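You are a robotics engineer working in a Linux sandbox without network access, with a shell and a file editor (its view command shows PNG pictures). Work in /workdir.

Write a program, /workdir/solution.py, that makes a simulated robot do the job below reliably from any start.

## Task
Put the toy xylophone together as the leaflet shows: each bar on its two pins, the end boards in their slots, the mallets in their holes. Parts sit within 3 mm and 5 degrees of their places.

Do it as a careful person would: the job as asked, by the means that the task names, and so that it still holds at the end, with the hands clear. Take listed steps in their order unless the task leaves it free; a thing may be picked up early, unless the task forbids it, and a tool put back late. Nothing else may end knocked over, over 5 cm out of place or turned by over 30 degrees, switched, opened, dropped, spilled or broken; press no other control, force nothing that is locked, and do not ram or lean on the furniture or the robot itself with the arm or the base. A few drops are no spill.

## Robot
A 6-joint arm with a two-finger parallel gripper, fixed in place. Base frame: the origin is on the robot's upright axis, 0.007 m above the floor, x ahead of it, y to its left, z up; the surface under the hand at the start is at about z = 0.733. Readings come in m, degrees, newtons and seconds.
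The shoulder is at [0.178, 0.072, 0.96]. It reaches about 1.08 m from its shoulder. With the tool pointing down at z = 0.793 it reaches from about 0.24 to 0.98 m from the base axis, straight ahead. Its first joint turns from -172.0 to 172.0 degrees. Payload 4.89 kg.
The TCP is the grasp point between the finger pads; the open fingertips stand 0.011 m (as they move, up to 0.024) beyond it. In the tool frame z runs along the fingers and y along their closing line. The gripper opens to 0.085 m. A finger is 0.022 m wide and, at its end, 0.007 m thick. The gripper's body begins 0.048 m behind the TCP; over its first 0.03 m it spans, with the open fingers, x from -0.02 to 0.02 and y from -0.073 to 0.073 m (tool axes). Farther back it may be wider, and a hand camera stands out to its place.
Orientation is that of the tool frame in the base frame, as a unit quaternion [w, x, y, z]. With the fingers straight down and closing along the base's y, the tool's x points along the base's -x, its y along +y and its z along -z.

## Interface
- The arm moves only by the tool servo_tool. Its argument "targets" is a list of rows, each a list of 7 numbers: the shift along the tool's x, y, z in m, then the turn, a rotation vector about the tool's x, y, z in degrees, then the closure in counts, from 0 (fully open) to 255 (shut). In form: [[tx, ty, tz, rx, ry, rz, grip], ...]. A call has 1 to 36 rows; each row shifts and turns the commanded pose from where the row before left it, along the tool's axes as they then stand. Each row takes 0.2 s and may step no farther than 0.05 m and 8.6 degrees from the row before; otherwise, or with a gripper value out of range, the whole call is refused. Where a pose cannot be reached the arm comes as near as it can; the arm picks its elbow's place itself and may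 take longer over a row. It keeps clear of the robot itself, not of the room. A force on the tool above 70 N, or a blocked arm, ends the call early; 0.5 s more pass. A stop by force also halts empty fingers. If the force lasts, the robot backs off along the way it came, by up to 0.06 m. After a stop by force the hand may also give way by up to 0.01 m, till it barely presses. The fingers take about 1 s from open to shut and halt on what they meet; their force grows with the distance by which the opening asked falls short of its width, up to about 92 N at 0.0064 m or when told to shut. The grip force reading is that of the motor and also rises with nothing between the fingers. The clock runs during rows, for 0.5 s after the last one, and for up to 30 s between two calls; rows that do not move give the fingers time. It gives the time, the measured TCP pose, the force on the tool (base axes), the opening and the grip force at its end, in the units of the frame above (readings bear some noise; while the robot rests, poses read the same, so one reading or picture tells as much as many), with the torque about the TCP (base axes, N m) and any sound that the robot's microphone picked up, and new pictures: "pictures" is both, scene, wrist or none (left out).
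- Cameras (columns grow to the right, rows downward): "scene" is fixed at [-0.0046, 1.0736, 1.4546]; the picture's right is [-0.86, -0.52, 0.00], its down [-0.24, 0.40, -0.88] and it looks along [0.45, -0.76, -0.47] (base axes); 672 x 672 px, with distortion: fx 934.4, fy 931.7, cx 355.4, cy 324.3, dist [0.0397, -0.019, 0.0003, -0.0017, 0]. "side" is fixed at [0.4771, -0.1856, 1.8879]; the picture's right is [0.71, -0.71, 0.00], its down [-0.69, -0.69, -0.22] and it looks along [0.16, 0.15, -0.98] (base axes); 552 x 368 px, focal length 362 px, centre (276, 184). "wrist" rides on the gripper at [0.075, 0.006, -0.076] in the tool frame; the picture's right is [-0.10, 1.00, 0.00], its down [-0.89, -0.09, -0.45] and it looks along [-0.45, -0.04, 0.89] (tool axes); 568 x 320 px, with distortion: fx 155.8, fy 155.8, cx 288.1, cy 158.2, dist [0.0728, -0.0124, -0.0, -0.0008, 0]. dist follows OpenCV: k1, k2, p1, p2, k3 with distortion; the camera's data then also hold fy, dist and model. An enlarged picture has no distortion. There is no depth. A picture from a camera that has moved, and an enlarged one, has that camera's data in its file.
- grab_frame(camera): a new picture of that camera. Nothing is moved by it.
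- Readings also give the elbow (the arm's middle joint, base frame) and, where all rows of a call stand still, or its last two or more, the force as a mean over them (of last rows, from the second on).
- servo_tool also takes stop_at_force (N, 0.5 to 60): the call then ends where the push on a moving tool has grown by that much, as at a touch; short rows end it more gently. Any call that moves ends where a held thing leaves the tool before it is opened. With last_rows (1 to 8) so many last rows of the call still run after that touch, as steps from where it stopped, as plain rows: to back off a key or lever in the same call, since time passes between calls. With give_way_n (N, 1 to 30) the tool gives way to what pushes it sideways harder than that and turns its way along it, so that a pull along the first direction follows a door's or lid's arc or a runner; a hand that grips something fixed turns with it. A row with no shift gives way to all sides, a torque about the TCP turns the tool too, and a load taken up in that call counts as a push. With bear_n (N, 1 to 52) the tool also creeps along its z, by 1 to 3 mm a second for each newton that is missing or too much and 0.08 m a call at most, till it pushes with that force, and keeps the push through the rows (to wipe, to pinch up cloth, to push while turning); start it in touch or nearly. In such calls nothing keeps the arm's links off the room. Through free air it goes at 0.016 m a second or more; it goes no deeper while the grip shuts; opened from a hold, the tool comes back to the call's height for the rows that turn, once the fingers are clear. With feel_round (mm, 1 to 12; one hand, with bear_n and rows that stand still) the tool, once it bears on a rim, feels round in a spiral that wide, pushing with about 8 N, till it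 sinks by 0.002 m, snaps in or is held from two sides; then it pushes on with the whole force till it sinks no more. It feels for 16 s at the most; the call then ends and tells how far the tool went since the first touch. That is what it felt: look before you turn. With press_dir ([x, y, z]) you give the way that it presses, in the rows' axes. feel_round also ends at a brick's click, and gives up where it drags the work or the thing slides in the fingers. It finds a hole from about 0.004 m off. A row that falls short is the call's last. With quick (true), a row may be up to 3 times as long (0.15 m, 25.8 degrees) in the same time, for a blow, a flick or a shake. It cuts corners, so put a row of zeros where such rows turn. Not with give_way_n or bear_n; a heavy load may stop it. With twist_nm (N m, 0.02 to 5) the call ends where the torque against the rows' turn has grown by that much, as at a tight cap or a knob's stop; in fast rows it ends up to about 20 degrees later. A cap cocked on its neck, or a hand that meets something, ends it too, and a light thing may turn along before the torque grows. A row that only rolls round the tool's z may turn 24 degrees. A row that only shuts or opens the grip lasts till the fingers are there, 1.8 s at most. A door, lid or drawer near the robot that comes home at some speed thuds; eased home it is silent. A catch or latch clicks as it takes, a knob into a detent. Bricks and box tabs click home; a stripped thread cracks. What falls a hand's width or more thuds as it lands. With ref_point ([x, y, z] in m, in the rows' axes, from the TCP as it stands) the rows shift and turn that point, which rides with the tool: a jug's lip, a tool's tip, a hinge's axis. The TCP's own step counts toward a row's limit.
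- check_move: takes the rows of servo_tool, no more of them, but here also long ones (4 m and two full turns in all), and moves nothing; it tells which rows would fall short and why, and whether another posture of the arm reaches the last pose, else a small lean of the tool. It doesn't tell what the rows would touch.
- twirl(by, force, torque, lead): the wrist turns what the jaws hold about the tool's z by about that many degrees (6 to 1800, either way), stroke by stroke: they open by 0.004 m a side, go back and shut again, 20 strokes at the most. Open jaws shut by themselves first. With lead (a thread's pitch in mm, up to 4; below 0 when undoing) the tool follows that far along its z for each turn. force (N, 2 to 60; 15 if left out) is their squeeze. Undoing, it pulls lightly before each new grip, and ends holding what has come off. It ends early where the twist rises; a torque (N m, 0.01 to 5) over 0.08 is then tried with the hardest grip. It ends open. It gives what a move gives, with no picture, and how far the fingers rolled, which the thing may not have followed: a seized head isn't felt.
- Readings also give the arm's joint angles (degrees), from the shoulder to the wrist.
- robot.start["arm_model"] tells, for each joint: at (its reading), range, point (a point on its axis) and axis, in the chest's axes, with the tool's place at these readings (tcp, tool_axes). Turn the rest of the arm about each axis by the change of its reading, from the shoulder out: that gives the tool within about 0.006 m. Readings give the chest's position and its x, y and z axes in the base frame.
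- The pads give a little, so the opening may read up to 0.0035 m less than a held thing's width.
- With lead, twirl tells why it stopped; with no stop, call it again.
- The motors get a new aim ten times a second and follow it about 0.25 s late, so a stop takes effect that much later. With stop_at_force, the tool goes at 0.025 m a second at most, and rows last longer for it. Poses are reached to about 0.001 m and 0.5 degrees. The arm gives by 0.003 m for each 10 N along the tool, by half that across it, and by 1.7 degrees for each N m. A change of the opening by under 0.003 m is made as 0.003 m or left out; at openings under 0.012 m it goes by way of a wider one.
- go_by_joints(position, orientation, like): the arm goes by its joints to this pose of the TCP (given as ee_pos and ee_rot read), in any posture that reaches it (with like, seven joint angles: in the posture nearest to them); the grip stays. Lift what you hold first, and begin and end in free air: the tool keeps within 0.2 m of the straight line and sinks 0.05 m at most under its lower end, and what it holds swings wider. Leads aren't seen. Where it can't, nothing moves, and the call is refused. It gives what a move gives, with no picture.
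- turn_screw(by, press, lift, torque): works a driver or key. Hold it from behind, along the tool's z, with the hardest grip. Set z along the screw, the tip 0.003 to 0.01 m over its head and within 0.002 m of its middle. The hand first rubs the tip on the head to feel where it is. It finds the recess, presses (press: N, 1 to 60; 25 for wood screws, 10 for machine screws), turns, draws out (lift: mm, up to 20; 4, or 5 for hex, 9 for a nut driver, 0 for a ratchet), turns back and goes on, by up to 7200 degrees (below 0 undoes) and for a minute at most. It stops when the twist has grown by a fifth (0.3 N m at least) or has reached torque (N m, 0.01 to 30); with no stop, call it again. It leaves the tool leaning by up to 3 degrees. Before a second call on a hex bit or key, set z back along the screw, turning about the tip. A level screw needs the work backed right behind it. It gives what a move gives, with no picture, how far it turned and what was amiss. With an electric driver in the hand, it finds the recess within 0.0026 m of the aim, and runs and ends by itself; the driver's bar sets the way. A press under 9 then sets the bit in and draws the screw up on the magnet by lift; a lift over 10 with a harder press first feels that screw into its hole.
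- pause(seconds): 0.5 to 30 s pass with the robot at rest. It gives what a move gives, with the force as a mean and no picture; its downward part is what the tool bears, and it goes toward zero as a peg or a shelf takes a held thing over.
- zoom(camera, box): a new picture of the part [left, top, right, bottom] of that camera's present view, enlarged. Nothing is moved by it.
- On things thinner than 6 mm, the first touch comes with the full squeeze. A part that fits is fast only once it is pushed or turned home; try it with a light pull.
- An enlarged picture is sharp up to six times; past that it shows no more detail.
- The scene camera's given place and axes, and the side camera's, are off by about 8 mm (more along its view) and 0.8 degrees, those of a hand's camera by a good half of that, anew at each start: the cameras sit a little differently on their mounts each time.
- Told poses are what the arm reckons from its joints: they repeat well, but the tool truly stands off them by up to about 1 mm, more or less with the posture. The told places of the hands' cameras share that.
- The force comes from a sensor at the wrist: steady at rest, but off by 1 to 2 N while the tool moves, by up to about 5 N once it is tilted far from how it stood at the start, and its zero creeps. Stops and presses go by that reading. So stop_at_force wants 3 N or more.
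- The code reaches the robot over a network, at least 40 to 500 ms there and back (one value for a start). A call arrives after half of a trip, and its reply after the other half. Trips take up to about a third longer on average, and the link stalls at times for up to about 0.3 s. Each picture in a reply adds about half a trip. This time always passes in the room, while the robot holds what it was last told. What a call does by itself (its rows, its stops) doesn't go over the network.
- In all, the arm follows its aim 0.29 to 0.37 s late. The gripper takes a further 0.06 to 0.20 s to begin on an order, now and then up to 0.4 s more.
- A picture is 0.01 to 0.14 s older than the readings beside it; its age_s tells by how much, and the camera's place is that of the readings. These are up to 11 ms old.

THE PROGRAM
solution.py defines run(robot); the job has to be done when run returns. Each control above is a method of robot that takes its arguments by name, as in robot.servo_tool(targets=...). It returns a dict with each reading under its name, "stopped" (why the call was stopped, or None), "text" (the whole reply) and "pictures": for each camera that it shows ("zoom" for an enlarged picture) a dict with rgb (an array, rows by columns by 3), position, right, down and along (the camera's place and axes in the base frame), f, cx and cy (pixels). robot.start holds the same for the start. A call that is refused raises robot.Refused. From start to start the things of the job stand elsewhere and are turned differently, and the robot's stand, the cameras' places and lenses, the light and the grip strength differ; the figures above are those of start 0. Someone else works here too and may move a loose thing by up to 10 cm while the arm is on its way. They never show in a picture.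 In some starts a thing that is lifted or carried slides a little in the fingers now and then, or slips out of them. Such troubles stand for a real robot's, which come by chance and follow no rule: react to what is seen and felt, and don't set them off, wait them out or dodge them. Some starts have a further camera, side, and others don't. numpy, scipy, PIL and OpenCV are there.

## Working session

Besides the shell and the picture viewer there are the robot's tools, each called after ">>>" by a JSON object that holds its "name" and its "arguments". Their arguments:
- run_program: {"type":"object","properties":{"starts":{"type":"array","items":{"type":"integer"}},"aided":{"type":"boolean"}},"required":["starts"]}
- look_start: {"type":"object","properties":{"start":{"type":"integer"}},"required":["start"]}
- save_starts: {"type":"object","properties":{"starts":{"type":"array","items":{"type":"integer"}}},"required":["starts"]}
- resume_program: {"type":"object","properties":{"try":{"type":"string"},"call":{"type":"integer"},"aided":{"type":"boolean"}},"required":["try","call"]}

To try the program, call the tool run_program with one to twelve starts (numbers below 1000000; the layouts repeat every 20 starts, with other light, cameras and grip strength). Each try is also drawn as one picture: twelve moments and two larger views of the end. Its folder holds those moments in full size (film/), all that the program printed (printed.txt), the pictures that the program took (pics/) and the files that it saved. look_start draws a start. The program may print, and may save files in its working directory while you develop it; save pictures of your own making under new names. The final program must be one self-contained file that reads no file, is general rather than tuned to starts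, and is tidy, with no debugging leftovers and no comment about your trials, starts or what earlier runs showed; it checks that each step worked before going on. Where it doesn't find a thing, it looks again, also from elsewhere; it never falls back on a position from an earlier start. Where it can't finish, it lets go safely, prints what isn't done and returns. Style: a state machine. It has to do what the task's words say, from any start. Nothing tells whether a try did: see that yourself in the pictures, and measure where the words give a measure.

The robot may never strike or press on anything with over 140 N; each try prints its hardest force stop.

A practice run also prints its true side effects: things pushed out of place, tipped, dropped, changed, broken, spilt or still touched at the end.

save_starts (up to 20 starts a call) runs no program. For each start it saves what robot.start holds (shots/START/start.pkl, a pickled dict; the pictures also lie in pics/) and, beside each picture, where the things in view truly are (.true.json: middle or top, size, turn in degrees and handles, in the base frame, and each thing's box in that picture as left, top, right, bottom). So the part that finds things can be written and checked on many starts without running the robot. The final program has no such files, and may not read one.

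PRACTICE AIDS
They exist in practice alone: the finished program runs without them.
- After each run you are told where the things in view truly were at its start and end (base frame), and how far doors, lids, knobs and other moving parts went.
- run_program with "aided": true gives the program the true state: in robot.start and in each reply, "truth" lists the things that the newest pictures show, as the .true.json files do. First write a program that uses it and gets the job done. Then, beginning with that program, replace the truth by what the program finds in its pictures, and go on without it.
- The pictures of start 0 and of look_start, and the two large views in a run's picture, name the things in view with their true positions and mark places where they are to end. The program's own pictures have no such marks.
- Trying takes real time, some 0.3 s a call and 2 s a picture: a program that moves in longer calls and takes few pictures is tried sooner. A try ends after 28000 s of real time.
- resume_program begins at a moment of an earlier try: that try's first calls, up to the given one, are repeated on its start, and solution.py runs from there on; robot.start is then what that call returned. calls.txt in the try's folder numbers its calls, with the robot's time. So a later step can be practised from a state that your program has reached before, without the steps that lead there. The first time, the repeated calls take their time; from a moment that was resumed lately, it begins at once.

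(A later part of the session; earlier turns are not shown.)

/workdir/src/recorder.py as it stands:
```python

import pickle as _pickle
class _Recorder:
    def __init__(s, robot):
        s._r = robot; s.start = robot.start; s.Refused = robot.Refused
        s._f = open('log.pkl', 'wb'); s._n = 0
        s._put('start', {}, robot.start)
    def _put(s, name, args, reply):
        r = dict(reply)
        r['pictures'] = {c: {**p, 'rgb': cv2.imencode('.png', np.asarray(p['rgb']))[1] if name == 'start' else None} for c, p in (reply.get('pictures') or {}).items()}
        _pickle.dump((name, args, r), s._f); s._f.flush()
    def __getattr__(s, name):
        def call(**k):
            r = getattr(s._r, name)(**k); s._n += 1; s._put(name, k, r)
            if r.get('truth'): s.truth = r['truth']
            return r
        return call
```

View /workdir/v/a.png

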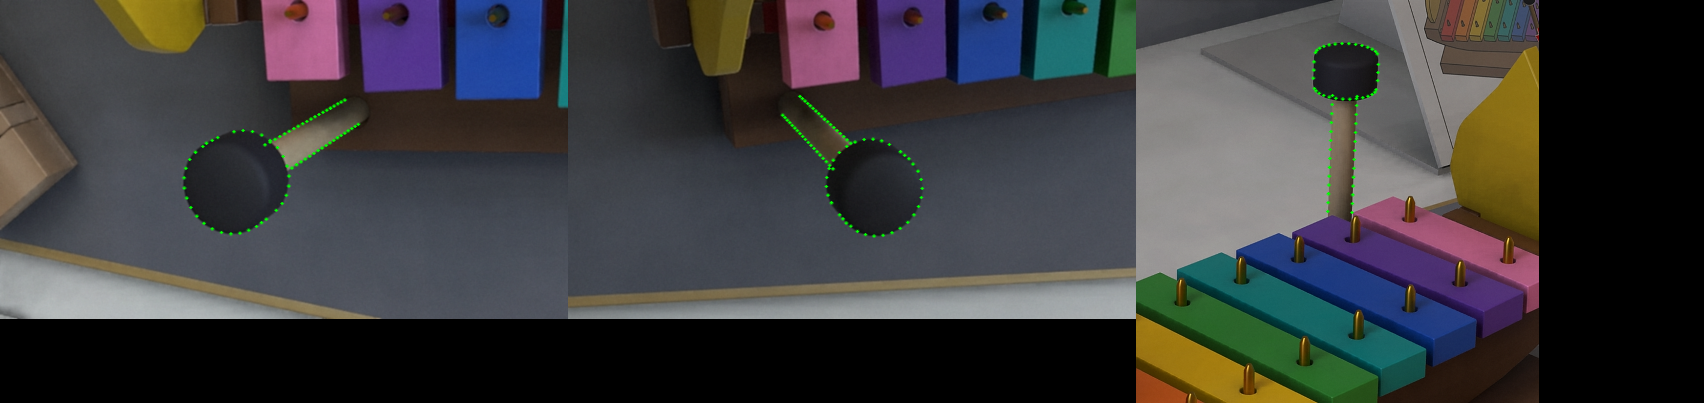

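```bash
cd /workdir && wc -l src/*.py && cat build.sh && cat src/i_job.py
```

```text
   96 src/a_head.py
  103 src/b_arm.py
   83 src/c_eye.py
   19 src/collect.py
  324 src/d_shapes.py
   51 src/dev.py
  159 src/e_fit.py
   35 src/exp1.py
   31 src/exp2.py
  161 src/f_find.py
  153 src/g_plan.py
   80 src/h_scene.py
  371 src/i_job.py
   17 src/recorder.py
 1683 total
cd /workdir
if [ "$1" = final ]; then cat src/[a-z]_*.py > solution.py; else cat src/[a-z]_*.py src/recorder.py src/dev.py $1 > solution.py; fi
python3 -m py_compile solution.py && wc -l solution.py


# ------------------------------------------------------------------ the job

SURVEY_HEIGHT = 1.12
CRUISE = 0.175                   # above the mat, and so above everything of the kit
HOVER = 0.03
SEATED = (2.5 * MM, 4.0)
NUDGES = np.array([(0, 0), (0, 0), (1, 0), (-1, 0), (0, 1), (0, -1), (1, 1), (-1, -1), (1, -1), (-1, 1)]) * MM
SLIDES = sorted(itertools.product(range(-4, 5), range(-2, 3), range(5)), key=np.linalg.norm)
MAX_STEPS_PER_PART = 60

State = enum.Enum("State", "SURVEY CHOOSE INSPECT SEARCH GRASP DRAG LIFT CARRY PARK INSERT STRAIGHTEN PRESS REVIEW FINISH END")


def survey_poses(yaw=0.0):
    """Hand poses high over the table, in rows; the last row looks at what stands at the back."""
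    columns = (-0.42, -0.14, 0.14, 0.42)
    rows = [(0.42, 0, columns), (0.55, 0, columns), (0.68, 0, columns), (0.78, 8, columns),
            (0.66, 42, (-0.55, -0.4, -0.25, -0.05, 0.15, 0.35))]
    return [pose((x, y, SURVEY_HEIGHT), hand_rotation(yaw, (lean, 0)))
            for number, (x, lean, ys) in enumerate(rows) for y in ys[::(-1) ** number]]


class Assembly:
    """The state machine. Each state is a method that returns the next state."""

    def __init__(self, robot):
        self.robot = robot
        self.arm = Arm(robot)
        self.eye = Eye(self.arm, "wrist")
        self.eyes = [self.eye]
        self.scene = None
        self.part = None             # the part whose turn it is
        self.views = []              # the latest close views of it
        self.hold = None             # its pose in the tool frame, while it is held
        self.width = None
        self.searched = False        # whether the table has been searched since it was grasped
        self.tries = collections.Counter()
        self.reviews = 0
        self.reviewed = False        # whether nothing has been handled since the last review

    def run(self):
        state = State.SURVEY
        while state is not State.END:
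            state = self.step(state)

    def step(self, state):
        self.tries[state] += 1
        try:
            if sum(self.tries.values()) > MAX_STEPS_PER_PART and state is not State.FINISH:
                raise Trouble(f"too many tries with the {self.part.name}")
            return getattr(self, state.name.lower())()
        except (Trouble, self.robot.Refused) as trouble:
            print(f"Trouble: {trouble}.")
            return State.END if state is State.FINISH else State.FINISH

    # -------------------------------------------------------------- moving and looking

    def outline(self):
        """Points of the hand and of what it holds, in the tool frame."""
        opening = round(max(self.arm.opening, 0), 3)
        points = hand_points(opening, opening)
        return points if self.hold is None else np.vstack([points, self.part.at(self.hold).surface()])

    def travel(self, goal):
        """Goes up and across, clear of all that is known, and down to the goal by feel."""
        relief, points = self.scene.relief(without=None if self.hold is None else self.part), self.outline()
        relief = relief.widened(8)
        for height in self.scene.level + CRUISE + 0.02 * np.arange(9):
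            ends = [within_reach(shifted(end, max(height - carry(end, points)[:, 2].min(), 0) * UP))
                    for end in (self.arm.aim, goal)]
            if all(relief.gap(carry(hand, points)) > 0.01 for hand in between(*ends, 0.015)):
                break
        return self.arm.move(*ends) and (np.allclose(ends[1], goal) or self.arm.feel(goal, force=8, step=5 * MM))

    def viewpoint(self, target, span, yaw=0.0, lean=(0.0, 0.0)):
        """A hand pose that has the target this far from the camera, in front of the fingers."""
        relief = self.scene.relief().widened(8) if self.scene else Relief(0, [])
        sight = self.eye.mount[:3, 3] + span * unit(np.array([-0.25, 0.0, 1.0]))
        for extra in range(0, 45, 3):
            rotation = hand_rotation(yaw, lean + extra * unit(target[:2]))
            hand = pose(target - rotation @ sight, rotation)
            if reachable(hand) and relief.gap(carry(hand, self.outline())) > 0.02:
                return hand
        return within_reach(pose((*target[:2], SURVEY_HEIGHT), hand_rotation(yaw)))

    def look_at(self, thing, span, margin):
        """Close views of a thing from two sides, and on the body also from the fixed camera."""
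        yaw = heading(thing.middle)
        hands = [self.viewpoint(thing.middle, span, yaw, side * 18 * turn(z=yaw)[:2, 1]) for side in (-1, 1)]
        views = []
        for hand in sorted(hands, key=lambda hand: np.linalg.norm(hand[:3, 3] - self.arm.aim[:3, 3])):
            self.travel(hand)
            views.append(self.eye.look(thing.corners(margin)))
        if np.all(np.abs(self.scene.body.local(thing.middle)[:2]) < (160, 80)):
            views += [eye.look(thing.corners(margin)) for eye in self.eyes[1:]]
        return views

    def tour(self, hands):
        """Wide views from hand poses at the survey's height."""
        self.arm.rise(SURVEY_HEIGHT - self.arm.aim[2, 3], step=0.035)
        if self.hold is None:
            self.arm.set_opening(FULL_OPENING)
        views = []
        for hand in hands:
            self.arm.move(within_reach(hand))
            views.append(self.eye.look_ahead())
        return views

    def calibrate(self, body, views):
        """Looks at the body from ever more different sides, to fix its pose and the camera's mount."""
        views = showing(views, body)
        for yaw, lean, span in ((0, (0, 0), 0.26), (0, (0, 28), 0.3), (35, (22, 0), 0.3), (80, (0, 0), 0.33),
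                                (0, (0, -28), 0.3), (-80, (0, 0), 0.33)):
            self.arm.move(self.viewpoint(body.middle, span, yaw, lean))
            views.append(self.eye.look(body.corners()))
            body = fit(body, views, (6, 4, 2, 1), scale=0.1, mount=1)
        return fit(body, views, (1, 0.6, 0.6), scale=0.1, mount=1)

    def likely_holds(self):
        """Ways in which the part may sit in the fingers, each with the leeway for its fit.

        Mostly it lies flat between the pads, perhaps slid and swung; else it is cocked.
        """
        held, pinched = self.part.at(self.arm.hand @ self.hold), np.abs(self.hold[1, :3])
        pivot = self.arm.hand @ pose((0, 0, finger_reach(self.width) - 8 * MM))
        flat = dict(shift=10.2 - 10 * pinched, tilt=0.3 + 10 * pinched[:2], yaw=0.3 + 10 * pinched[2])
        yield held, flat
        for sway in held.sways:
            yield held.swayed(*sway), dict(shift=10, tilt=10, yaw=2)
        for pitch, x, z in SLIDES[1:]:
            slide = pose((8 * x * MM, 0, 7 * z * MM), turn(y=6 * pitch))
            yield held.at(pivot @ slide @ inverse(pivot) @ held.frame), flat

    def measure_hold(self, views):
        """Fits the held part so that every view agrees."""
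        others, least = self.scene.others(self.part), 0.45
        for guess, leeway in self.likely_holds():
            found = fit(guess, views, (5, 3, 2, 1.5, 1.2), others, **leeway)
            agreed = min(support(found, [view], others) for view in views)
            if agreed > least:
                self.hold, least = inverse(self.arm.hand) @ found.frame, agreed + 0.03
            if least > 0.9:
                break
        self.part.frame = self.arm.hand @ self.hold

    def release(self):
        """How the held part goes into its place, and the hand pose that has it high over that."""
        part, body = self.part, self.scene.body
        release = self.scene.planner(part).release(self.hold, self.width, part.homes(body), (part.drop + 2) * part.size[0])
        if release is None:
            return None, None
        lowest = part.at(release.hand @ self.hold).corners()[:, 2].min()
        return release, shifted(release.hand, (body.place(PIN_TOP * UP)[2] + 0.02 - lowest) * UP)

    def lower(self, release):
        """Lowers the part by feel; tells whether it went in as deep as it should."""
        part, arm = self.part, self.arm
        depth = arm.hand[2, 3] - release.hand[2, 3] - (release.short if part.drop else -5 * MM)
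        touched = not arm.feel(shifted(arm.aim, -depth * UP), force=5)
        part.frame = release.hand @ self.hold
        return (touched or part.drop) and abs(arm.hand[2, 3] - release.hand[2, 3] - release.short) < 3 * MM

    def let_go(self):
        """Opens a little and draws the hand away; the part is expected where it was set down."""
        self.hold, self.reviewed = None, False
        self.arm.set_opening(min(self.width + LET_GO, FULL_OPENING))
        self.arm.rise(0.045)
        return State.INSPECT

    def lose(self):
        print(f"The {self.part.name} is not in the fingers.")
        self.part.frame, self.part.known, self.hold = self.arm.hand @ self.hold, False, None
        return State.SEARCH

    # -------------------------------------------------------------- states

    def survey(self):
        """Looks over the whole table and finds everything on it."""
        if self.tries[State.SURVEY] > 3:
            raise Trouble("the xylophone's body is not to be seen")
        views = self.tour(survey_poses(yaw=(0, 30, -30)[self.tries[State.SURVEY] - 1]))
        body = find_body(views)
        if body.support > 0.4:
            body = self.calibrate(body, views)
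        if body.support < SURE:
            return State.SURVEY
        self.scene = Scene(body, views)
        self.scene.update(views)
        self.scene.pair_up()
        self.scene.clutter = find_clutter(views, self.scene.relief())
        side_eye = Eye(self.arm, "scene")
        if find_camera(side_eye.look(body.corners(30)), self.scene.others()):
            self.eyes.append(side_eye)
        return State.CHOOSE

    def choose(self):
        """Takes the next part in the leaflet's order."""
        self.tries.clear()
        waiting = [part for part in self.scene.parts if not part.seated]
        if not waiting:
            return State.FINISH if self.reviewed or self.reviews >= 3 else State.REVIEW
        self.part = waiting[0]
        return State.INSPECT if all(part.known for part in waiting) else State.SEARCH

    def inspect(self):
        """Looks closely at the part: is it where it was, and is that its place?"""
        part, scene = self.part, self.scene
        self.views = self.look_at(part, 0.3, 10)
        if part.misfit(scene.body)[0] < 0.04:
            scene.track_body(self.views)
        if not scene.track(part, self.views):
            return State.SEARCH
        if np.less(part.misfit(scene.body, whole=self.tries[State.STRAIGHTEN] < 5), SEATED).all():
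            part.seated = True
            return State.CHOOSE
        sticks = isinstance(part, Bar) and part.guided(scene.body)
        return State.PRESS if sticks and self.tries[State.PRESS] < 2 else State.GRASP

    def search(self):
        """Looks for what has moved: around the hand, then over the whole table."""
        scene, held, views = self.scene, None if self.hold is None else self.part, []
        spot = self.part.middle[:2] if self.part.frame[2, 3] else self.arm.aim[:2, 3]
        x, y = unit(spot) * np.clip(np.hypot(*spot), 0.47, 0.8)
        nearby = [pose((x + dx, y + dy, SURVEY_HEIGHT), hand_rotation(0))
                  for dx, dy in ((-0.1, 0), (-0.03, -0.1), (0.05, 0), (-0.03, 0.1))]
        tours = nearby, survey_poses(), survey_poses(yaw=40)
        for hands in tours[(self.tries[State.SEARCH] - 1) % len(tours):]:
            views += self.tour(hands)
            scene.update(views, held)
            if len(scene.known) == len(scene.parts):
                break
        self.searched = True
        if not self.part.known:
            raise Trouble(f"the {self.part.name} is not to be seen")
        return State.CARRY if held else State.INSPECT

    def grasp(self):
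        """Takes the part, after a last look from just above it."""
        part, arm, body = self.part, self.arm, self.scene.body
        grasp, others = self.scene.planner(part).grasp(part), self.scene.others(part)
        if grasp is None:
            return State.DRAG
        arm.set_opening(grasp.opening)
        if not self.travel(shifted(grasp.hand, -HOVER * grasp.way)):
            return State.SEARCH
        view = self.eye.look(part.corners(5))
        seen = fit(part, self.views + [view], (2, 1.5, 1.2), others, tilt=5)
        if fit(seen, [view], (1.5, 1), others, shift=0.5, yaw=0).support < 0.65 and self.tries[State.GRASP] % 3:
            return State.INSPECT
        goal = shifted(grasp.hand, (seen.place(grasp.grip.point) - part.place(grasp.grip.point)) * (1, 1, 0))
        if arm.feel(goal, force=6, step=4 * MM):
            arm.settle(goal, (0, 0, finger_reach(grasp.width)))
        elif arm.hand[2, 3] - goal[2, 3] > 3 * MM:
            return State.SEARCH
        arm.set_opening(grasp.width - 5.5 * MM)
        self.hold, self.width, self.searched = held_pose(seen, arm.hand, grasp.grip), grasp.width, False
        if not arm.gripping or arm.opening > grasp.width + 4 * MM:
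            return self.let_go()
        if not part.drop and np.linalg.norm(body.local(seen.frame[:3, 3]) - part.home) < 3:
            return State.STRAIGHTEN
        return State.LIFT

    def lift(self):
        """Raises the part off its rest, and draws it aside from what overhangs it."""
        part, arm = self.part, self.arm
        arm.rise(HOVER if part.guided(self.scene.body) else HOVER / 2, step=6 * MM)
        shift = self.scene.planner(part).way_out(carry(arm.aim, self.outline()))
        if shift.any() and arm.gripping:
            arm.feel(shifted(arm.aim, shift), force=6, step=5 * MM)
        return State.CARRY

    def drag(self):
        """Slides a part that cannot be grasped to a freer place, with the fingertips on top of it."""
        part, arm, planner = self.part, self.arm, self.scene.planner(self.part)
        hand, shift = planner.touch(part), planner.slide(part)
        if hand is None or shift is None:
            raise Trouble(f"there is no room for the fingers at the {part.name}")
        arm.set_opening(0)
        if self.travel(shifted(hand, 0.015 * UP)) and not arm.feel(shifted(hand, -4 * MM * UP), force=4):
            arm.move(shifted(arm.aim, shift), step=5 * MM, bear_n=5)
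            part.frame = shifted(part.frame, shift)
        return State.SEARCH

    def carry(self):
        """Brings the part over its place."""
        if not self.arm.gripping:
            return self.lose()
        release, hover = self.release()
        if release is None:
            return State.PARK
        self.tries[State.INSERT] = 0
        return State.INSERT if self.travel(hover) or not self.arm.gripping else State.SEARCH

    def insert(self):
        """Measures the part against the body, lines it up, and lowers it by feel."""
        part, scene, arm = self.part, self.scene, self.arm
        if not arm.gripping:
            return self.lose()
        points = np.vstack([part.at(arm.hand @ self.hold).corners(8), part.at(part.homes(scene.body)[0]).corners(8)])
        views = [eye.look(points) for eye in self.eyes]
        self.measure_hold(views)
        if not scene.track_body(views, least=LIKELY if self.searched else FIRM):
            return State.SEARCH
        release, _ = self.release()
        if release is None or self.tries[State.INSERT] > len(NUDGES):
            return State.PARK
        above = shifted(release.hand, [*NUDGES[self.tries[State.INSERT] - 1], part.entry * part.size[0] + 4 * MM])
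        if arm.feel(above, force=6, step=5 * MM, via=[shifted(above, max(arm.aim[2, 3] - above[2, 3], 0) * UP)]):
            arm.settle(above, self.hold[:3, 3])
            if self.lower(release):
                return self.let_go()
        arm.rise(max(above[2, 3] - arm.aim[2, 3], 0) + 0.012)
        return State.INSERT

    def straighten(self):
        """Sets upright a part that leans in its place, without taking it out."""
        arm = self.arm
        hands = [home @ inverse(self.hold) for home in self.part.homes(self.scene.body)]
        hand = min(hands, key=lambda hand: np.linalg.norm(turn_of(inverse(hand) @ arm.hand)))
        arm.feel(shifted(hand, 5 * MM * UP), force=8, step=2 * MM)
        arm.settle(hand, self.hold[:3, 3])
        return self.let_go() if self.lower(Release(0, hand, 0)) else State.LIFT

    def press(self):
        """Pushes down a bar that sticks on its pins."""
        part, arm = self.part, self.arm
        hand = self.scene.planner(part).touch(part)
        arm.set_opening(0)
        if hand is not None and self.travel(shifted(hand, 0.01 * UP)):
            arm.feel(shifted(hand, -part.entry * MM * UP), force=8)
            arm.rise(HOVER)
        return State.INSPECT

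    def park(self):
        """Lays the part down on the bare table, to take it again in a better way."""
        part, arm, planner = self.part, self.arm, self.scene.planner(self.part)
        for spot, rest in itertools.product(self.scene.free_spots(), part.parked):
            places = [part.resting(rest, spot, yaw).frame for yaw in range(0, 360, 30)]
            release = planner.release(self.hold, self.width, places, 6 * MM)
            if release:
                if not self.travel(shifted(release.hand, HOVER * UP)):
                    return State.CARRY
                arm.feel(shifted(release.hand, -2 * MM * UP), force=4, step=3 * MM)
                part.frame = release.hand @ self.hold
                return self.let_go()
        raise Trouble(f"there is no way to lay the {part.name} down")

    def review(self):
        """Looks at the finished xylophone; a part that is not as it was left gets another turn."""
        scene = self.scene
        self.reviews, self.reviewed = self.reviews + 1, True
        views = self.look_at(scene.body, 0.38, 45)
        scene.track_body(views)
        for part in scene.parts:
            part.seated = fit(part, views, [0.6], scene.others(part), shift=1, yaw=0).support > LIKELY
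        return State.CHOOSE

    def finish(self):
        """Says what is left to do, sets down what is still held and clears the hand."""
        left = [part.name for part in self.scene.parts if not part.seated] if self.scene else ["all parts"]
        print("Not in place: " + ", ".join(left) if left else "The xylophone is complete.")
        if self.hold is not None:
            self.park()
        self.arm.rise(SURVEY_HEIGHT - self.arm.aim[2, 3], step=0.035)
        return State.END


def run(robot):
    Assembly(robot).run()
```

```bash
cd /workdir && cat src/a_head.py src/b_arm.py src/c_eye.py src/d_shapes.py
```

```text
"""Puts the toy xylophone together: eight bars, two end boards, two mallets.

Everything is measured with the hand camera, by fitting edge models of the parts to
enlarged pictures. Poses are 4x4 matrices in the base frame; lengths are in metres,
except the kit's own shapes, which are in millimetres at a scale that is measured.
"""
import collections
import copy
import enum
import functools
import itertools

import cv2
import numpy as np
from scipy.spatial import cKDTree
from scipy.spatial.transform import Rotation

MM = 0.001
UP = np.array([0.0, 0.0, 1.0])
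FINGERS_DOWN = np.diag([-1.0, 1.0, -1.0])


class Trouble(Exception):
    """A step did not work."""


# ------------------------------------------------------------------ geometry

def pose(position=(0, 0, 0), rotation=np.eye(3)):
    matrix = np.eye(4)
    matrix[:3, :3], matrix[:3, 3] = rotation, position
    return matrix


def turn(x=0.0, y=0.0, z=0.0):
    """Rotation matrix of a rotation vector in degrees."""
    return cv2.Rodrigues(np.radians([x, y, z]))[0]


def turn_of(rotation):
    return Rotation.from_matrix(rotation[:3, :3]).as_rotvec(degrees=True)


def inverse(frame):
    return pose(-frame[:3, :3].T @ frame[:3, 3], frame[:3, :3].T)


def carry(frame, points):
    return np.asarray(points, float) @ frame[:3, :3].T + frame[:3, 3]


def shifted(frame, offset):
    return pose(frame[:3, 3] + offset, frame[:3, :3])


def unit(vector):
    return vector / np.maximum(np.linalg.norm(vector, axis=-1, keepdims=True), 1e-12)


def wrap(angle, period=360.0):
    return (angle + period / 2) % period - period / 2


def heading(vector):
    return np.degrees(np.arctan2(vector[1], vector[0]))


def angle_between(a, b):
    return np.degrees(np.arccos(np.clip(unit(a) @ unit(b), -1, 1)))


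def hand_rotation(yaw, lean=(0.0, 0.0)):
    """Fingers down, camera looking toward yaw, the tips leaned toward base x and y."""
    return turn(lean[1], -lean[0]) @ turn(z=yaw) @ FINGERS_DOWN


def hand_angles(frame):
    """Yaw and lean of a hand pose, the yaw on the branch that the wrist can take."""
    fingers = frame[:3, 2]
    lean = unit(fingers[:2]) * angle_between(fingers, -UP)
    yaw = heading(-turn(lean[1], -lean[0]).T @ frame[:3, 0])
    middle = heading(frame[:3, 3]) - 12
    return np.array([middle + wrap(yaw - middle), *lean])



def between(start, goal, step):
    """Hand poses on the straight way to the goal, at most a step and a small turn apart."""
    way = goal[:3, 3] - start[:3, 3]
    first, last = hand_angles(start), hand_angles(goal)
    count = int(max(np.linalg.norm(way) / step, np.abs(last - first).sum() / 7)) + 1
    poses = []
    for share in np.arange(1, count + 1) / count:
        yaw, *lean = first + share * (last - first)
        poses.append(pose(start[:3, 3] + share * way, hand_rotation(yaw, lean)))
    return poses


# ------------------------------------------------------------------ the arm

FULL_OPENING = 0.0853
STILL = [0.0] * 6


def finger_reach(opening):
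    """How far the fingertips stand beyond the TCP; they swing on 57 mm links."""
    return -0.0332 + np.sqrt(0.0571 ** 2 - (opening / 2 - 0.0058) ** 2)


def wrist_roll(hand):
    return abs(hand_angles(hand)[0] - heading(hand[:3, 3]) + 12)


def reachable(hand):
    """Whether the arm's links and joints take this hand pose with a little to spare."""
    wrist = hand[:3, 3] - 0.242 * hand[:3, 2] - (0.06, 0.0, 0.96)
    radius = np.hypot(*wrist[:2])
    if radius < 0.27:
        return False
    sideways = turn(z=heading(wrist) - np.degrees(np.arcsin(0.134 / radius)))[:, 1]
    stretch = wrist - 0.134 * sideways - 0.1 * unit(np.cross(hand[:3, 2], sideways))
    return np.linalg.norm(stretch) < 0.806 and wrist_roll(hand) < 160


def leaned_out(hand, angle):
    """The hand pose turned about the TCP so that the fingers point farther from the robot."""
    x, y = angle * unit(hand[:2, 3])
    return pose(hand[:3, 3], turn(y, -x) @ hand[:3, :3])


def within_reach(hand):
    return next(filter(reachable, (leaned_out(hand, angle) for angle in range(0, 40, 2))), hand)


class Arm:
    """Moves the hand through absolute poses and keeps the latest readings."""

    def __init__(self, robot):
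        self.robot = robot
        self.reading = robot.start
        self.aim = self.hand
        self.closure = 0

    @property
    def hand(self):
        w, x, y, z = self.reading["ee_rot"]
        return pose(self.reading["ee_pos"], Rotation.from_quat([x, y, z, w]).as_matrix())

    @property
    def opening(self):
        return self.reading["grip_width"]

    @property
    def gripping(self):
        return self.opening > FULL_OPENING * (1 - self.closure / 255) + 1.5 * MM

    def send(self, rows, **options):
        """Runs rows; tells whether the hand got to their end."""
        targets = [[*map(float, row), self.closure] for row in rows]
        self.reading = self.robot.servo_tool(targets=targets, **options)
        for row in rows:
            self.aim = self.aim @ pose(row[:3], turn(*row[3:]))
        hand = self.hand
        offset, twist = self.aim[:3, 3] - hand[:3, 3], turn_of(self.aim @ inverse(hand))
        if self.reading["stopped"] or np.linalg.norm(offset) > 8 * MM or np.linalg.norm(twist) > 3:
            self.aim = hand
            return False
        # The motors take their aim in coarse steps: the true aim lies this near the hand.
        self.aim = pose(hand[:3, 3] + np.clip(offset, -0.7 * MM, 0.7 * MM),
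                        turn(*np.clip(twist, -0.35, 0.35)) @ hand[:3, :3])
        return True

    def move(self, *goals, step=0.035, **options):
        """Goes through the goals on straight lines; tells whether it got there."""
        poses = [self.aim]
        for goal in goals:
            poses += between(poses[-1], goal, step)
        steps = [inverse(a) @ b for a, b in zip(poses, poses[1:])]
        rows = [[*s[:3, 3], *turn_of(s)] for s in steps] + [STILL] * 2
        return all(self.send(rows[i:i + 36], **options) for i in range(0, len(rows), 36))

    def feel(self, goal, force, step=2 * MM, via=()):
        """Creeps toward the goal; tells whether it got there without touching anything."""
        return self.move(*via, goal, step=step, stop_at_force=force)

    def rise(self, height, step=0.012):
        return self.move(within_reach(shifted(self.aim, height * UP)), step=step)

    def settle(self, goal, point):
        """Brings a point of the tool frame over its place at the goal, as near as the motors can."""
        for tolerance in (0.4, 0.5, 0.55, 0.6, 0.7, 0.8):
            error = (carry(goal, point) - carry(self.hand, point)) * (1, 1, 0)
            if np.linalg.norm(error) < tolerance * MM:
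                return
            self.move(shifted(self.aim, 0.7 * error))

    def set_opening(self, opening):
        self.closure = int(np.clip(round(255 * (1 - opening / FULL_OPENING)), 0, 255))
        self.send([STILL] * 3)


# ------------------------------------------------------------------ the cameras

def camera_pose(picture):
    axes = np.column_stack([picture["right"], picture["down"], picture["along"]])
    return pose(picture["position"], Rotation.from_matrix(axes).as_matrix())


class View:
    """An enlarged picture, which is free of distortion."""

    def __init__(self, eye, picture):
        self.eye = eye
        self.fingers = Fingers(eye.arm.hand, eye.arm.opening, eye.arm.opening)
        self.rgb = np.asarray(picture["rgb"], np.uint8)
        self.told = camera_pose(picture)
        self.focal = picture["f"]
        self.centre = np.array([picture["cx"], picture["cy"]]) - 0.5
        self.size = np.array(self.rgb.shape[1::-1])
        lab = cv2.cvtColor(self.rgb.astype(np.float32) / 255, cv2.COLOR_RGB2Lab)
        self.lab = cv2.GaussianBlur(lab, (0, 0), 0.7)

    @property
    def camera(self):
        return self.told @ self.eye.correction

    def pixels(self, local):
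        return local[..., :2] / np.maximum(local[..., 2:], 0.01) * self.focal + self.centre

    def project(self, points):
        return self.pixels(carry(inverse(self.camera), points))

    def frames(self, pixels):
        return np.all((pixels > 3) & (pixels < self.size - 4), axis=-1)

    def shows(self, points, things=()):
        """Which points are in the picture and hidden neither by the things nor by the fingers."""
        clear = self.frames(self.project(points))
        for thing in (self.fingers, *things):
            clear[clear] = ~hidden(thing.local(points[clear]), thing.local(self.camera[:3, 3]), thing.boxes)
        return clear

    def rays(self, pixels):
        plane = (np.reshape(pixels, (-1, 2)) - self.centre) / self.focal
        return unit(np.insert(plane, 2, 1, axis=1)) @ self.camera[:3, :3].T


class Eye:
    """A camera that takes views, with the measured correction of its told place."""

    def __init__(self, arm, name):
        self.arm, self.name = arm, name
        self.lens = arm.robot.grab_frame(camera=name)["pictures"][name]
        self.told_mount = inverse(self.carrier) @ camera_pose(self.lens)
        self.correction = np.eye(4)

    @property
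    def carrier(self):
        return self.arm.hand if self.name == "wrist" else np.eye(4)

    @property
    def mount(self):
        return self.told_mount @ self.correction

    def look(self, points):
        """A view that takes in these points, as far as the camera sees them."""
        lens = self.lens
        local = carry(inverse(self.carrier @ self.mount), points)
        plane = np.clip(local[:, :2] / np.maximum(local[:, 2:], 0.01), [-1.4, -1.0], [1.4, 1.0])
        k1, k2 = lens.get("dist", (0, 0))[:2]
        radius = np.minimum((plane ** 2).sum(1, keepdims=True), 2.0)
        pixels = plane * (1 + k1 * radius + k2 * radius ** 2) * lens["f"] + [lens["cx"], lens["cy"]]
        size = np.array(lens["rgb"].shape[1::-1])
        low, high = np.clip([pixels.min(0) - 2, pixels.max(0) + 2], 0, size)
        half = np.maximum(high - low, size / 6) / 2
        middle = np.clip((low + high) / 2, half, size - half)
        box = [int(round(value)) for value in (*(middle - half), *(middle + half))]
        return View(self, self.arm.robot.zoom(camera=self.name, box=box)["pictures"]["zoom"])

    def look_ahead(self):
        """A wide view of all that lies in front of the fingers."""
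        return self.look(carry(self.carrier, self.mount[:3, 3] + np.array([[0.16, 0, 1], [-0.75, 0, 1]])))

# ------------------------------------------------------------------ shapes, in millimetres
# An edge sample is a row: point (3), tangent (3), kind.

CREASE, OUTLINE, HOLE = 0, 1, 2
PLATE_TOP, FELT_TOP, END_TOP, PIN_TOP = 24.0, 63.5, 69.8, 86.0
BAR_SEAT, SLOT_FLOOR, SOCKET_FLOOR = 64.2, 50.4, 6.1
SLOT_X, SOCKET_X, SOCKET_Y = 143.2, 105.1, 66.0
MAT_THICKNESS = 10.7 * MM
BAR_COLOURS = [("red", 28), ("orange", 53), ("yellow", 85), ("green", 139),
               ("teal", 197), ("blue", 287), ("purple", 310), ("pink", 356)]
BOARD_PROFILE = np.array([(17.9, 0), (17.9, 20), (29.9, 20), (35.6, 35.6), (31.0, 56.8), (13.6, 76.3), (0, 98)])


def bar_length(index):
    return 135.0 - 6 * index


def line(start, end, kind=OUTLINE, gap=4.0):
    start, end = np.array(start, float), np.array(end, float)
    count = max(int(np.linalg.norm(end - start) / gap), 1)
    shares = (np.arange(count)[:, None] + 0.7) / (count + 0.4)
    return np.hstack([start + shares * (end - start), np.tile([*unit(end - start), kind], (count, 1))])


def ring(x, y, z, radius, count, kind=OUTLINE):
    angles = np.arange(count) * 2 * np.pi / count
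    cos, sin, zero = np.cos(angles), np.sin(angles), np.zeros(count)
    return np.column_stack([x + radius * cos, y + radius * sin, zero + z, -sin, cos, zero, zero + kind])


def rectangle(x, z, half_x, half_y, kind=OUTLINE, gap=4.0):
    corners = [(x + i * half_x, j * half_y, z) for i, j in ((-1, -1), (1, -1), (1, 1), (-1, 1))]
    return np.vstack([line(corners[i - 1], corners[i], kind, gap) for i in range(4)])


def rod(eye, x, y, radius, bottom, top, gap=4.0):
    """The two sides of an upright cylinder as seen from the eye."""
    side = radius * unit(np.array([y - eye[1], eye[0] - x, 0.0]))
    return np.vstack([line(sign * side + (x, y, bottom), sign * side + (x, y, top), gap=gap)
                      for sign in (-1, 1)])


def hidden(points, eye, boxes):
    """Which points lie behind any of the boxes, each given by two corners."""
    way = (eye - points)[:, None] + 1e-9
    first = (boxes[:, 0] + 0.6 - points[:, None]) / way
    second = (boxes[:, 1] - 0.6 - points[:, None]) / way
    enter = np.maximum(np.minimum(first, second).max(2), 0)
    return (enter < np.minimum(np.maximum(first, second).min(2), 1)).any(1)


def block(x, y, half_x, half_y, bottom, top):
    return [(x - half_x, y - half_y, bottom), (x + half_x, y + half_y, top)]


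class Prism:
    """Edges of an anticlockwise profile in x and z, drawn out along y."""

    def __init__(self, profile, half, gap):
        corners = np.insert(np.array(profile, float), 1, 0, axis=1)
        ways = unit(np.roll(corners, -1, 0) - corners)
        across = np.array([0.0, 1.0, 0.0])
        walls = np.cross(across, ways)
        edges, faces = [], []
        for i, (start, end) in enumerate(zip(corners, np.roll(corners, -1, 0))):
            pieces = [(start + half * s, end + half * s, s) for s in (across, -across)]
            if np.cross(ways[i], ways[i - 1])[1] > 0.8:
                pieces.append((start - half * across, start + half * across, walls[i - 1]))
            for a, b, other in pieces:
                edges.append(line(a, b, gap=gap if other[1] else gap / 2))
                faces += [(walls[i], other)] * len(edges[-1])
        self.edges, self.faces = np.vstack(edges), np.array(faces)

    def seen_from(self, eye):
        facing = (np.einsum("nfk,nk->nf", self.faces, eye - self.edges[:, :3]) > 0).sum(1)
        edges = self.edges.copy()
        edges[facing == 2, 6] = CREASE
        return edges[facing > 0]


class Thing:
    """Something of known shape, with its pose and its size in metres per model millimetre."""

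    boxes = np.zeros((0, 2, 3))
    level_edges = np.zeros((0, 7))

    def __init__(self, frame, size):
        self.frame = frame
        self.size = np.ones(3) * size
        self.support = 0.0

    def at(self, frame):
        twin = copy.copy(self)
        twin.frame = frame
        return twin

    def place(self, points):
        return carry(self.frame, np.asarray(points, float) * self.size)

    def local(self, points):
        return (points - self.frame[:3, 3]) @ self.frame[:3, :3] / self.size

    def corners(self, margin=0):
        low, high = self.boxes[:, 0].min(0) - margin, self.boxes[:, 1].max(0) + margin
        return self.place(list(itertools.product(*zip(low, high))))

    @property
    def middle(self):
        return self.corners().mean(0)

    def surface(self):
        """Points on the tops and the sides of its boxes."""
        points = []
        for low, high in self.boxes:
            gap = np.clip((high - low).min() / 3, 3, 8)
            axes = [np.linspace(a, b, int((b - a) / gap) + 2) for a, b in zip(low, high)]
            grid = np.stack(np.meshgrid(*axes), -1).reshape(-1, 3)
            points.append(grid[(grid[:, :2] == low[:2]).any(1) | (grid == high).any(1)])
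        return self.place(np.vstack(points))

    def edges(self, eye):
        """Its edge samples as seen from a point in its own frame."""
        return self.level_edges

    def pieces(self):
        return [self]


class Group(Thing):
    """Things that move as one, in the frame of the first of them."""

    def __init__(self, things):
        super().__init__(things[0].frame, things[0].size)
        self.members = [thing.at(inverse(self.frame) @ thing.frame) for thing in things]

    def edges(self, eye):
        rows = []
        for member in self.members:
            points, ways, kinds = np.hsplit(member.edges(member.local(eye * self.size)), [3, 6])
            rows.append(np.hstack([member.place(points) / self.size, ways @ member.frame[:3, :3].T, kinds]))
        return np.vstack(rows)

    def pieces(self):
        return [member.at(self.frame @ member.frame) for member in self.members]


class Fingers(Thing):
    """The room that the fingers and their links take as they close from an opening to a width."""

    def __init__(self, frame, opening, width):
        super().__init__(frame, MM)
        outer, inner, tip = opening / 2 / MM, width / 2 / MM, finger_reach(width) / MM
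        finger = [(11, inner, outer + 7.5, tip - 9, tip), (12, inner, outer + 15, tip - 40, tip - 8),
                  (20, inner, outer + 32, tip - 58, tip - 38), (20, 0, outer / 2 + 51, tip - 75, tip - 56),
                  (20, 0, 72, -95, tip - 72)]
        self.boxes = np.array([[(-x, y0, z0), (x, y1, z1)] for x, near, far, z0, z1 in finger
                               for y0, y1 in ((near, far), (-far, -near))])


class Palm(Thing):
    """The gripper's housing and the camera on it."""

    boxes = np.array([block(0, 0, 42, 46, -170, -62), block(76, 0, 36, 34, -125, -64),
                      block(-50, 0, 12, 25, -130, -75)])


class Body(Thing):
    """The sound box; its x axis runs toward the narrow end."""

    pins = [((i - 3.5) * 30, side * 0.28 * bar_length(i)) for i in range(8) for side in (-1, 1)]
    boxes = np.array(
        [block(0, 0, 130, 80, 0, PLATE_TOP)]
        + [block(x, 0, 21.5, 39 - 0.056 * x, PLATE_TOP, FELT_TOP) for x in np.arange(-2.5, 3) * 43]
        + [block(x, 0, 15, half, 46, END_TOP) for x, half in ((-SLOT_X, 45.6), (SLOT_X, 29.8))]
        + [block(x, y, 2, 2, FELT_TOP, PIN_TOP) for x, y in pins])
    level_edges = np.vstack(
        [rectangle(0, PLATE_TOP, 130, 80, gap=7)]
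        + [rectangle(x, END_TOP, 14.9, half) for x, half in ((-SLOT_X, 45.6), (SLOT_X, 29.8))]
        + [rectangle(x, END_TOP, 4.6, 18.75, HOLE, 3) for x in (-SLOT_X, SLOT_X)]
        + [ring(SOCKET_X, y, PLATE_TOP, 5.45, 16, HOLE) for y in (-SOCKET_Y, SOCKET_Y)]
        + [line((-120, side * 38.6 + edge, FELT_TOP), (120, side * 25.2 + edge, FELT_TOP), gap=7)
           for side in (-1, 1) for edge in (-4.9, 4.9)])

    def edges(self, eye):
        pins = [rod(eye, x, y, 1.9, FELT_TOP, PIN_TOP - 4, 6) for x, y in self.pins]
        return np.vstack([self.level_edges] + pins)


class Mat(Thing):
    """The felt board under the kit; its edges are those of the felt, inside a light rim."""

    boxes = np.array([block(0, 0, 400, 134, -MAT_THICKNESS / MM, 0)])
    level_edges = rectangle(0, 0, 394, 128, HOLE, 10)


class Holder(Thing):
    """The block in which an end board and a mallet are supplied."""

    boxes = np.array([block(0, 0, 60, 30, 0, 25)])
    level_edges = rectangle(0, 25, 60, 30)


Grip = collections.namedtuple("Grip", "point axis width depth spare cost")
Grip.__doc__ = "The pads close along the axis and reach a depth below the point, less by the spare at most."


class Part(Thing):
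    """A thing that goes to its home, a point in the body's frame, from straight above."""

    name = ""
    paints = []                 # Lab hues, or None for black, each with points that show it
    long_axes = ()
    sways = [(0, 0, 0)]         # where fits start: turns about x and y, and the pivot's height
    grips = []
    rests = []                  # the ways in which it lies or leans, as rotation vectors
    parked = []                 # the ways in which it may be laid down
    symmetry = (90, 270)        # its headings at home, against the body
    entry = 20.0                # how far it slides into its place
    drop = 0.0                  # how far short of its place it may be let go

    def __init__(self, size, home):
        super().__init__(np.eye(4), size)
        self.home = home
        self.known = self.seated = False

    def homes(self, body):
        return [pose(body.place(self.home), body.frame[:3, :3] @ turn(z=yaw)) for yaw in self.symmetry]

    def misfit(self, body, whole=True):
        """How far it is from its place, at its foot and top or only at its middle, and by what angle."""
        home = self.at(self.homes(body)[0])
        ends = np.outer([self.boxes[..., 2].min(), self.boxes[..., 2].max()], UP)
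        offsets = self.place(ends) - home.place(ends) if whole else [self.middle - home.middle]
        angles = [wrap(angle_between(self.frame[:3, i], home.frame[:3, i]), 180) for i in self.long_axes]
        return np.linalg.norm(offsets, axis=1).max(), np.abs(angles).max()

    def guided(self, body):
        """Whether it sits in a hole or on pins, and so can only move along its own z axis."""
        return angle_between(self.frame[:3, 2], UP) < 10

    def upright(self, frame):
        """Of the frames that describe the same placing, the one that is most like that at home."""
        return frame

    def swayed(self, x, y, height):
        pivot = pose(height * self.size * UP)
        return self.at(self.frame @ pivot @ pose(rotation=turn(x, y)) @ inverse(pivot))

    def resting(self, rest, spot, yaw=0.0):
        """The part with its middle over a spot of a level surface."""
        turned = self.at(pose(rotation=turn(z=yaw) @ turn(*rest)))
        foot = [*turned.middle[:2], turned.surface()[:, 2].min()]
        return self.at(shifted(turned.frame, np.subtract(spot, foot)))


class Bar(Part):
    long_axes = (0,)
    sways = [(0, 0, 0), (18, 0, 0), (-18, 0, 0)]
    rests = [(0, 0, 0), (90, 0, 0), (0, 30, 0), (0, -30, 0)]
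    parked = [(0, 0, 0), (50, 0, 0), (-50, 0, 0)]
    entry = PIN_TOP - BAR_SEAT
    drop = 14.0

    def __init__(self, size, index):
        super().__init__(size, ((index - 3.5) * 30, 0, BAR_SEAT + 6))
        colour, hue = BAR_COLOURS[index]
        self.name = f"{colour} bar"
        half = bar_length(index) / 2
        self.boxes = np.array([block(0, 0, half, 12, -6, 6)])
        self.prism = Prism([(-half, -5.9), (half, -5.9), (half, 5.9), (-half, 5.9)], 12, 4)
        self.holes = {side: np.vstack([ring(x * 0.56 * half, 0, 6 * side, 2.65, 14, HOLE) for x in (-1, 1)])
                      for side in (-1, 1)}
        self.paints = [(hue, [(x * half, y, 3) for x in (-0.8, -0.3, 0, 0.3, 0.8) for y in (-4, 4)])]
        self.grips = [Grip((x, 0, 0), axis, width, depth, 5, abs(x) / 16)
                      for x in range(-56, 57, 8) if abs(x) < half - 8
                      for axis, width, depth in (((0, 1, 0), 24, 3.5), ((0, 0, 1), 12, -3))]

    def guided(self, body):
        x, y, z = body.local(self.frame[:3, 3]) - self.home
        return np.hypot(x, y) < 2.5 and z < self.entry - 4 and self.misfit(body)[1] < 10

    def upright(self, frame):
        return frame if frame[2, 2] > 0 else frame @ pose(rotation=turn(x=180))

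    def edges(self, eye):
        holes = [edges for side, edges in self.holes.items() if side * unit(eye)[2] > 0.3]
        return np.vstack([self.prism.seen_from(eye)] + holes)


class Board(Part):
    name = "end board"
    prism = Prism(np.vstack([BOARD_PROFILE, BOARD_PROFILE[-2::-1] * (-1, 1)]), 4, 3)
    boxes = np.array([block(0, 0, half, 4, bottom, top) for half, bottom, top in (
        (18, 0, 71), (30, 20, 57), (34, 31, 44), (24, 20, 64), (11, 20, 80), (6, 20, 88), (2, 20, 97))])
    paints = [(80, [(x, 0, z) for x in (-15, 0, 15) for z in (35, 45, 55)])]
    long_axes = (0, 2)
    grips = [Grip((0, 0, 72), (0, 1, 0), 8, 4, 8, 0), Grip((0, 0, 38), (1, 0, 0), 70, 3.5, 2, 2)]
    rests = [(tilt, 0, 0) for tilt in (90, 0, 60, 120, 30)]
    parked = [(90, 0, 0), (-90, 0, 0), (0, 0, 0)]

    def edges(self, eye):
        return self.prism.seen_from(eye)


class Mallet(Part):
    name = "mallet"
    boxes = np.array([block(0, 0, 4, 4, 0, 117), block(0, 0, 9.3, 9.3, 115, 129.8),
                      block(0, 0, 12.6, 5, 115, 129.8), block(0, 0, 5, 12.6, 115, 129.8)])
    paints = [(None, ring(0, 0, 122, 8, 8)[:, :3]), (65, [(0, 0, z) for z in range(10, 80, 8)])]
    long_axes = (2,)
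    sways = [(0, 0, 0)] + [turn(z=yaw) @ (5.5, 0, pivot) for pivot in (9, 122) for yaw in range(0, 360, 45)]
    grips = [Grip((0, 0, 122), turn(z=yaw)[:, 0], 26, 10, 5, 0) for yaw in range(0, 180, 15)]
    rests = [(tilt, 0, 0) for tilt in (86, 104, 68, 122, 50)]
    parked = [86 * turn(z=yaw)[:, 0] for yaw in range(0, 360, 15)]
    symmetry = range(0, 360, 15)

    def edges(self, eye):
        rims = []
        for z, radius, outward in ((129.3, 12.6, 1), (114.8, 12.6, -1), (0.5, 4.6, -1)):
            rim = ring(0, 0, z, radius, 28)
            far_side = outward * (eye[2] - z) > 0
            rims.append(rim[(rim[:, :2] @ eye[:2] < radius ** 2) == far_side])
        return np.vstack([rod(eye, 0, 0, 5, 1, 114), rod(eye, 0, 0, 13, 116, 128)] + rims)
```

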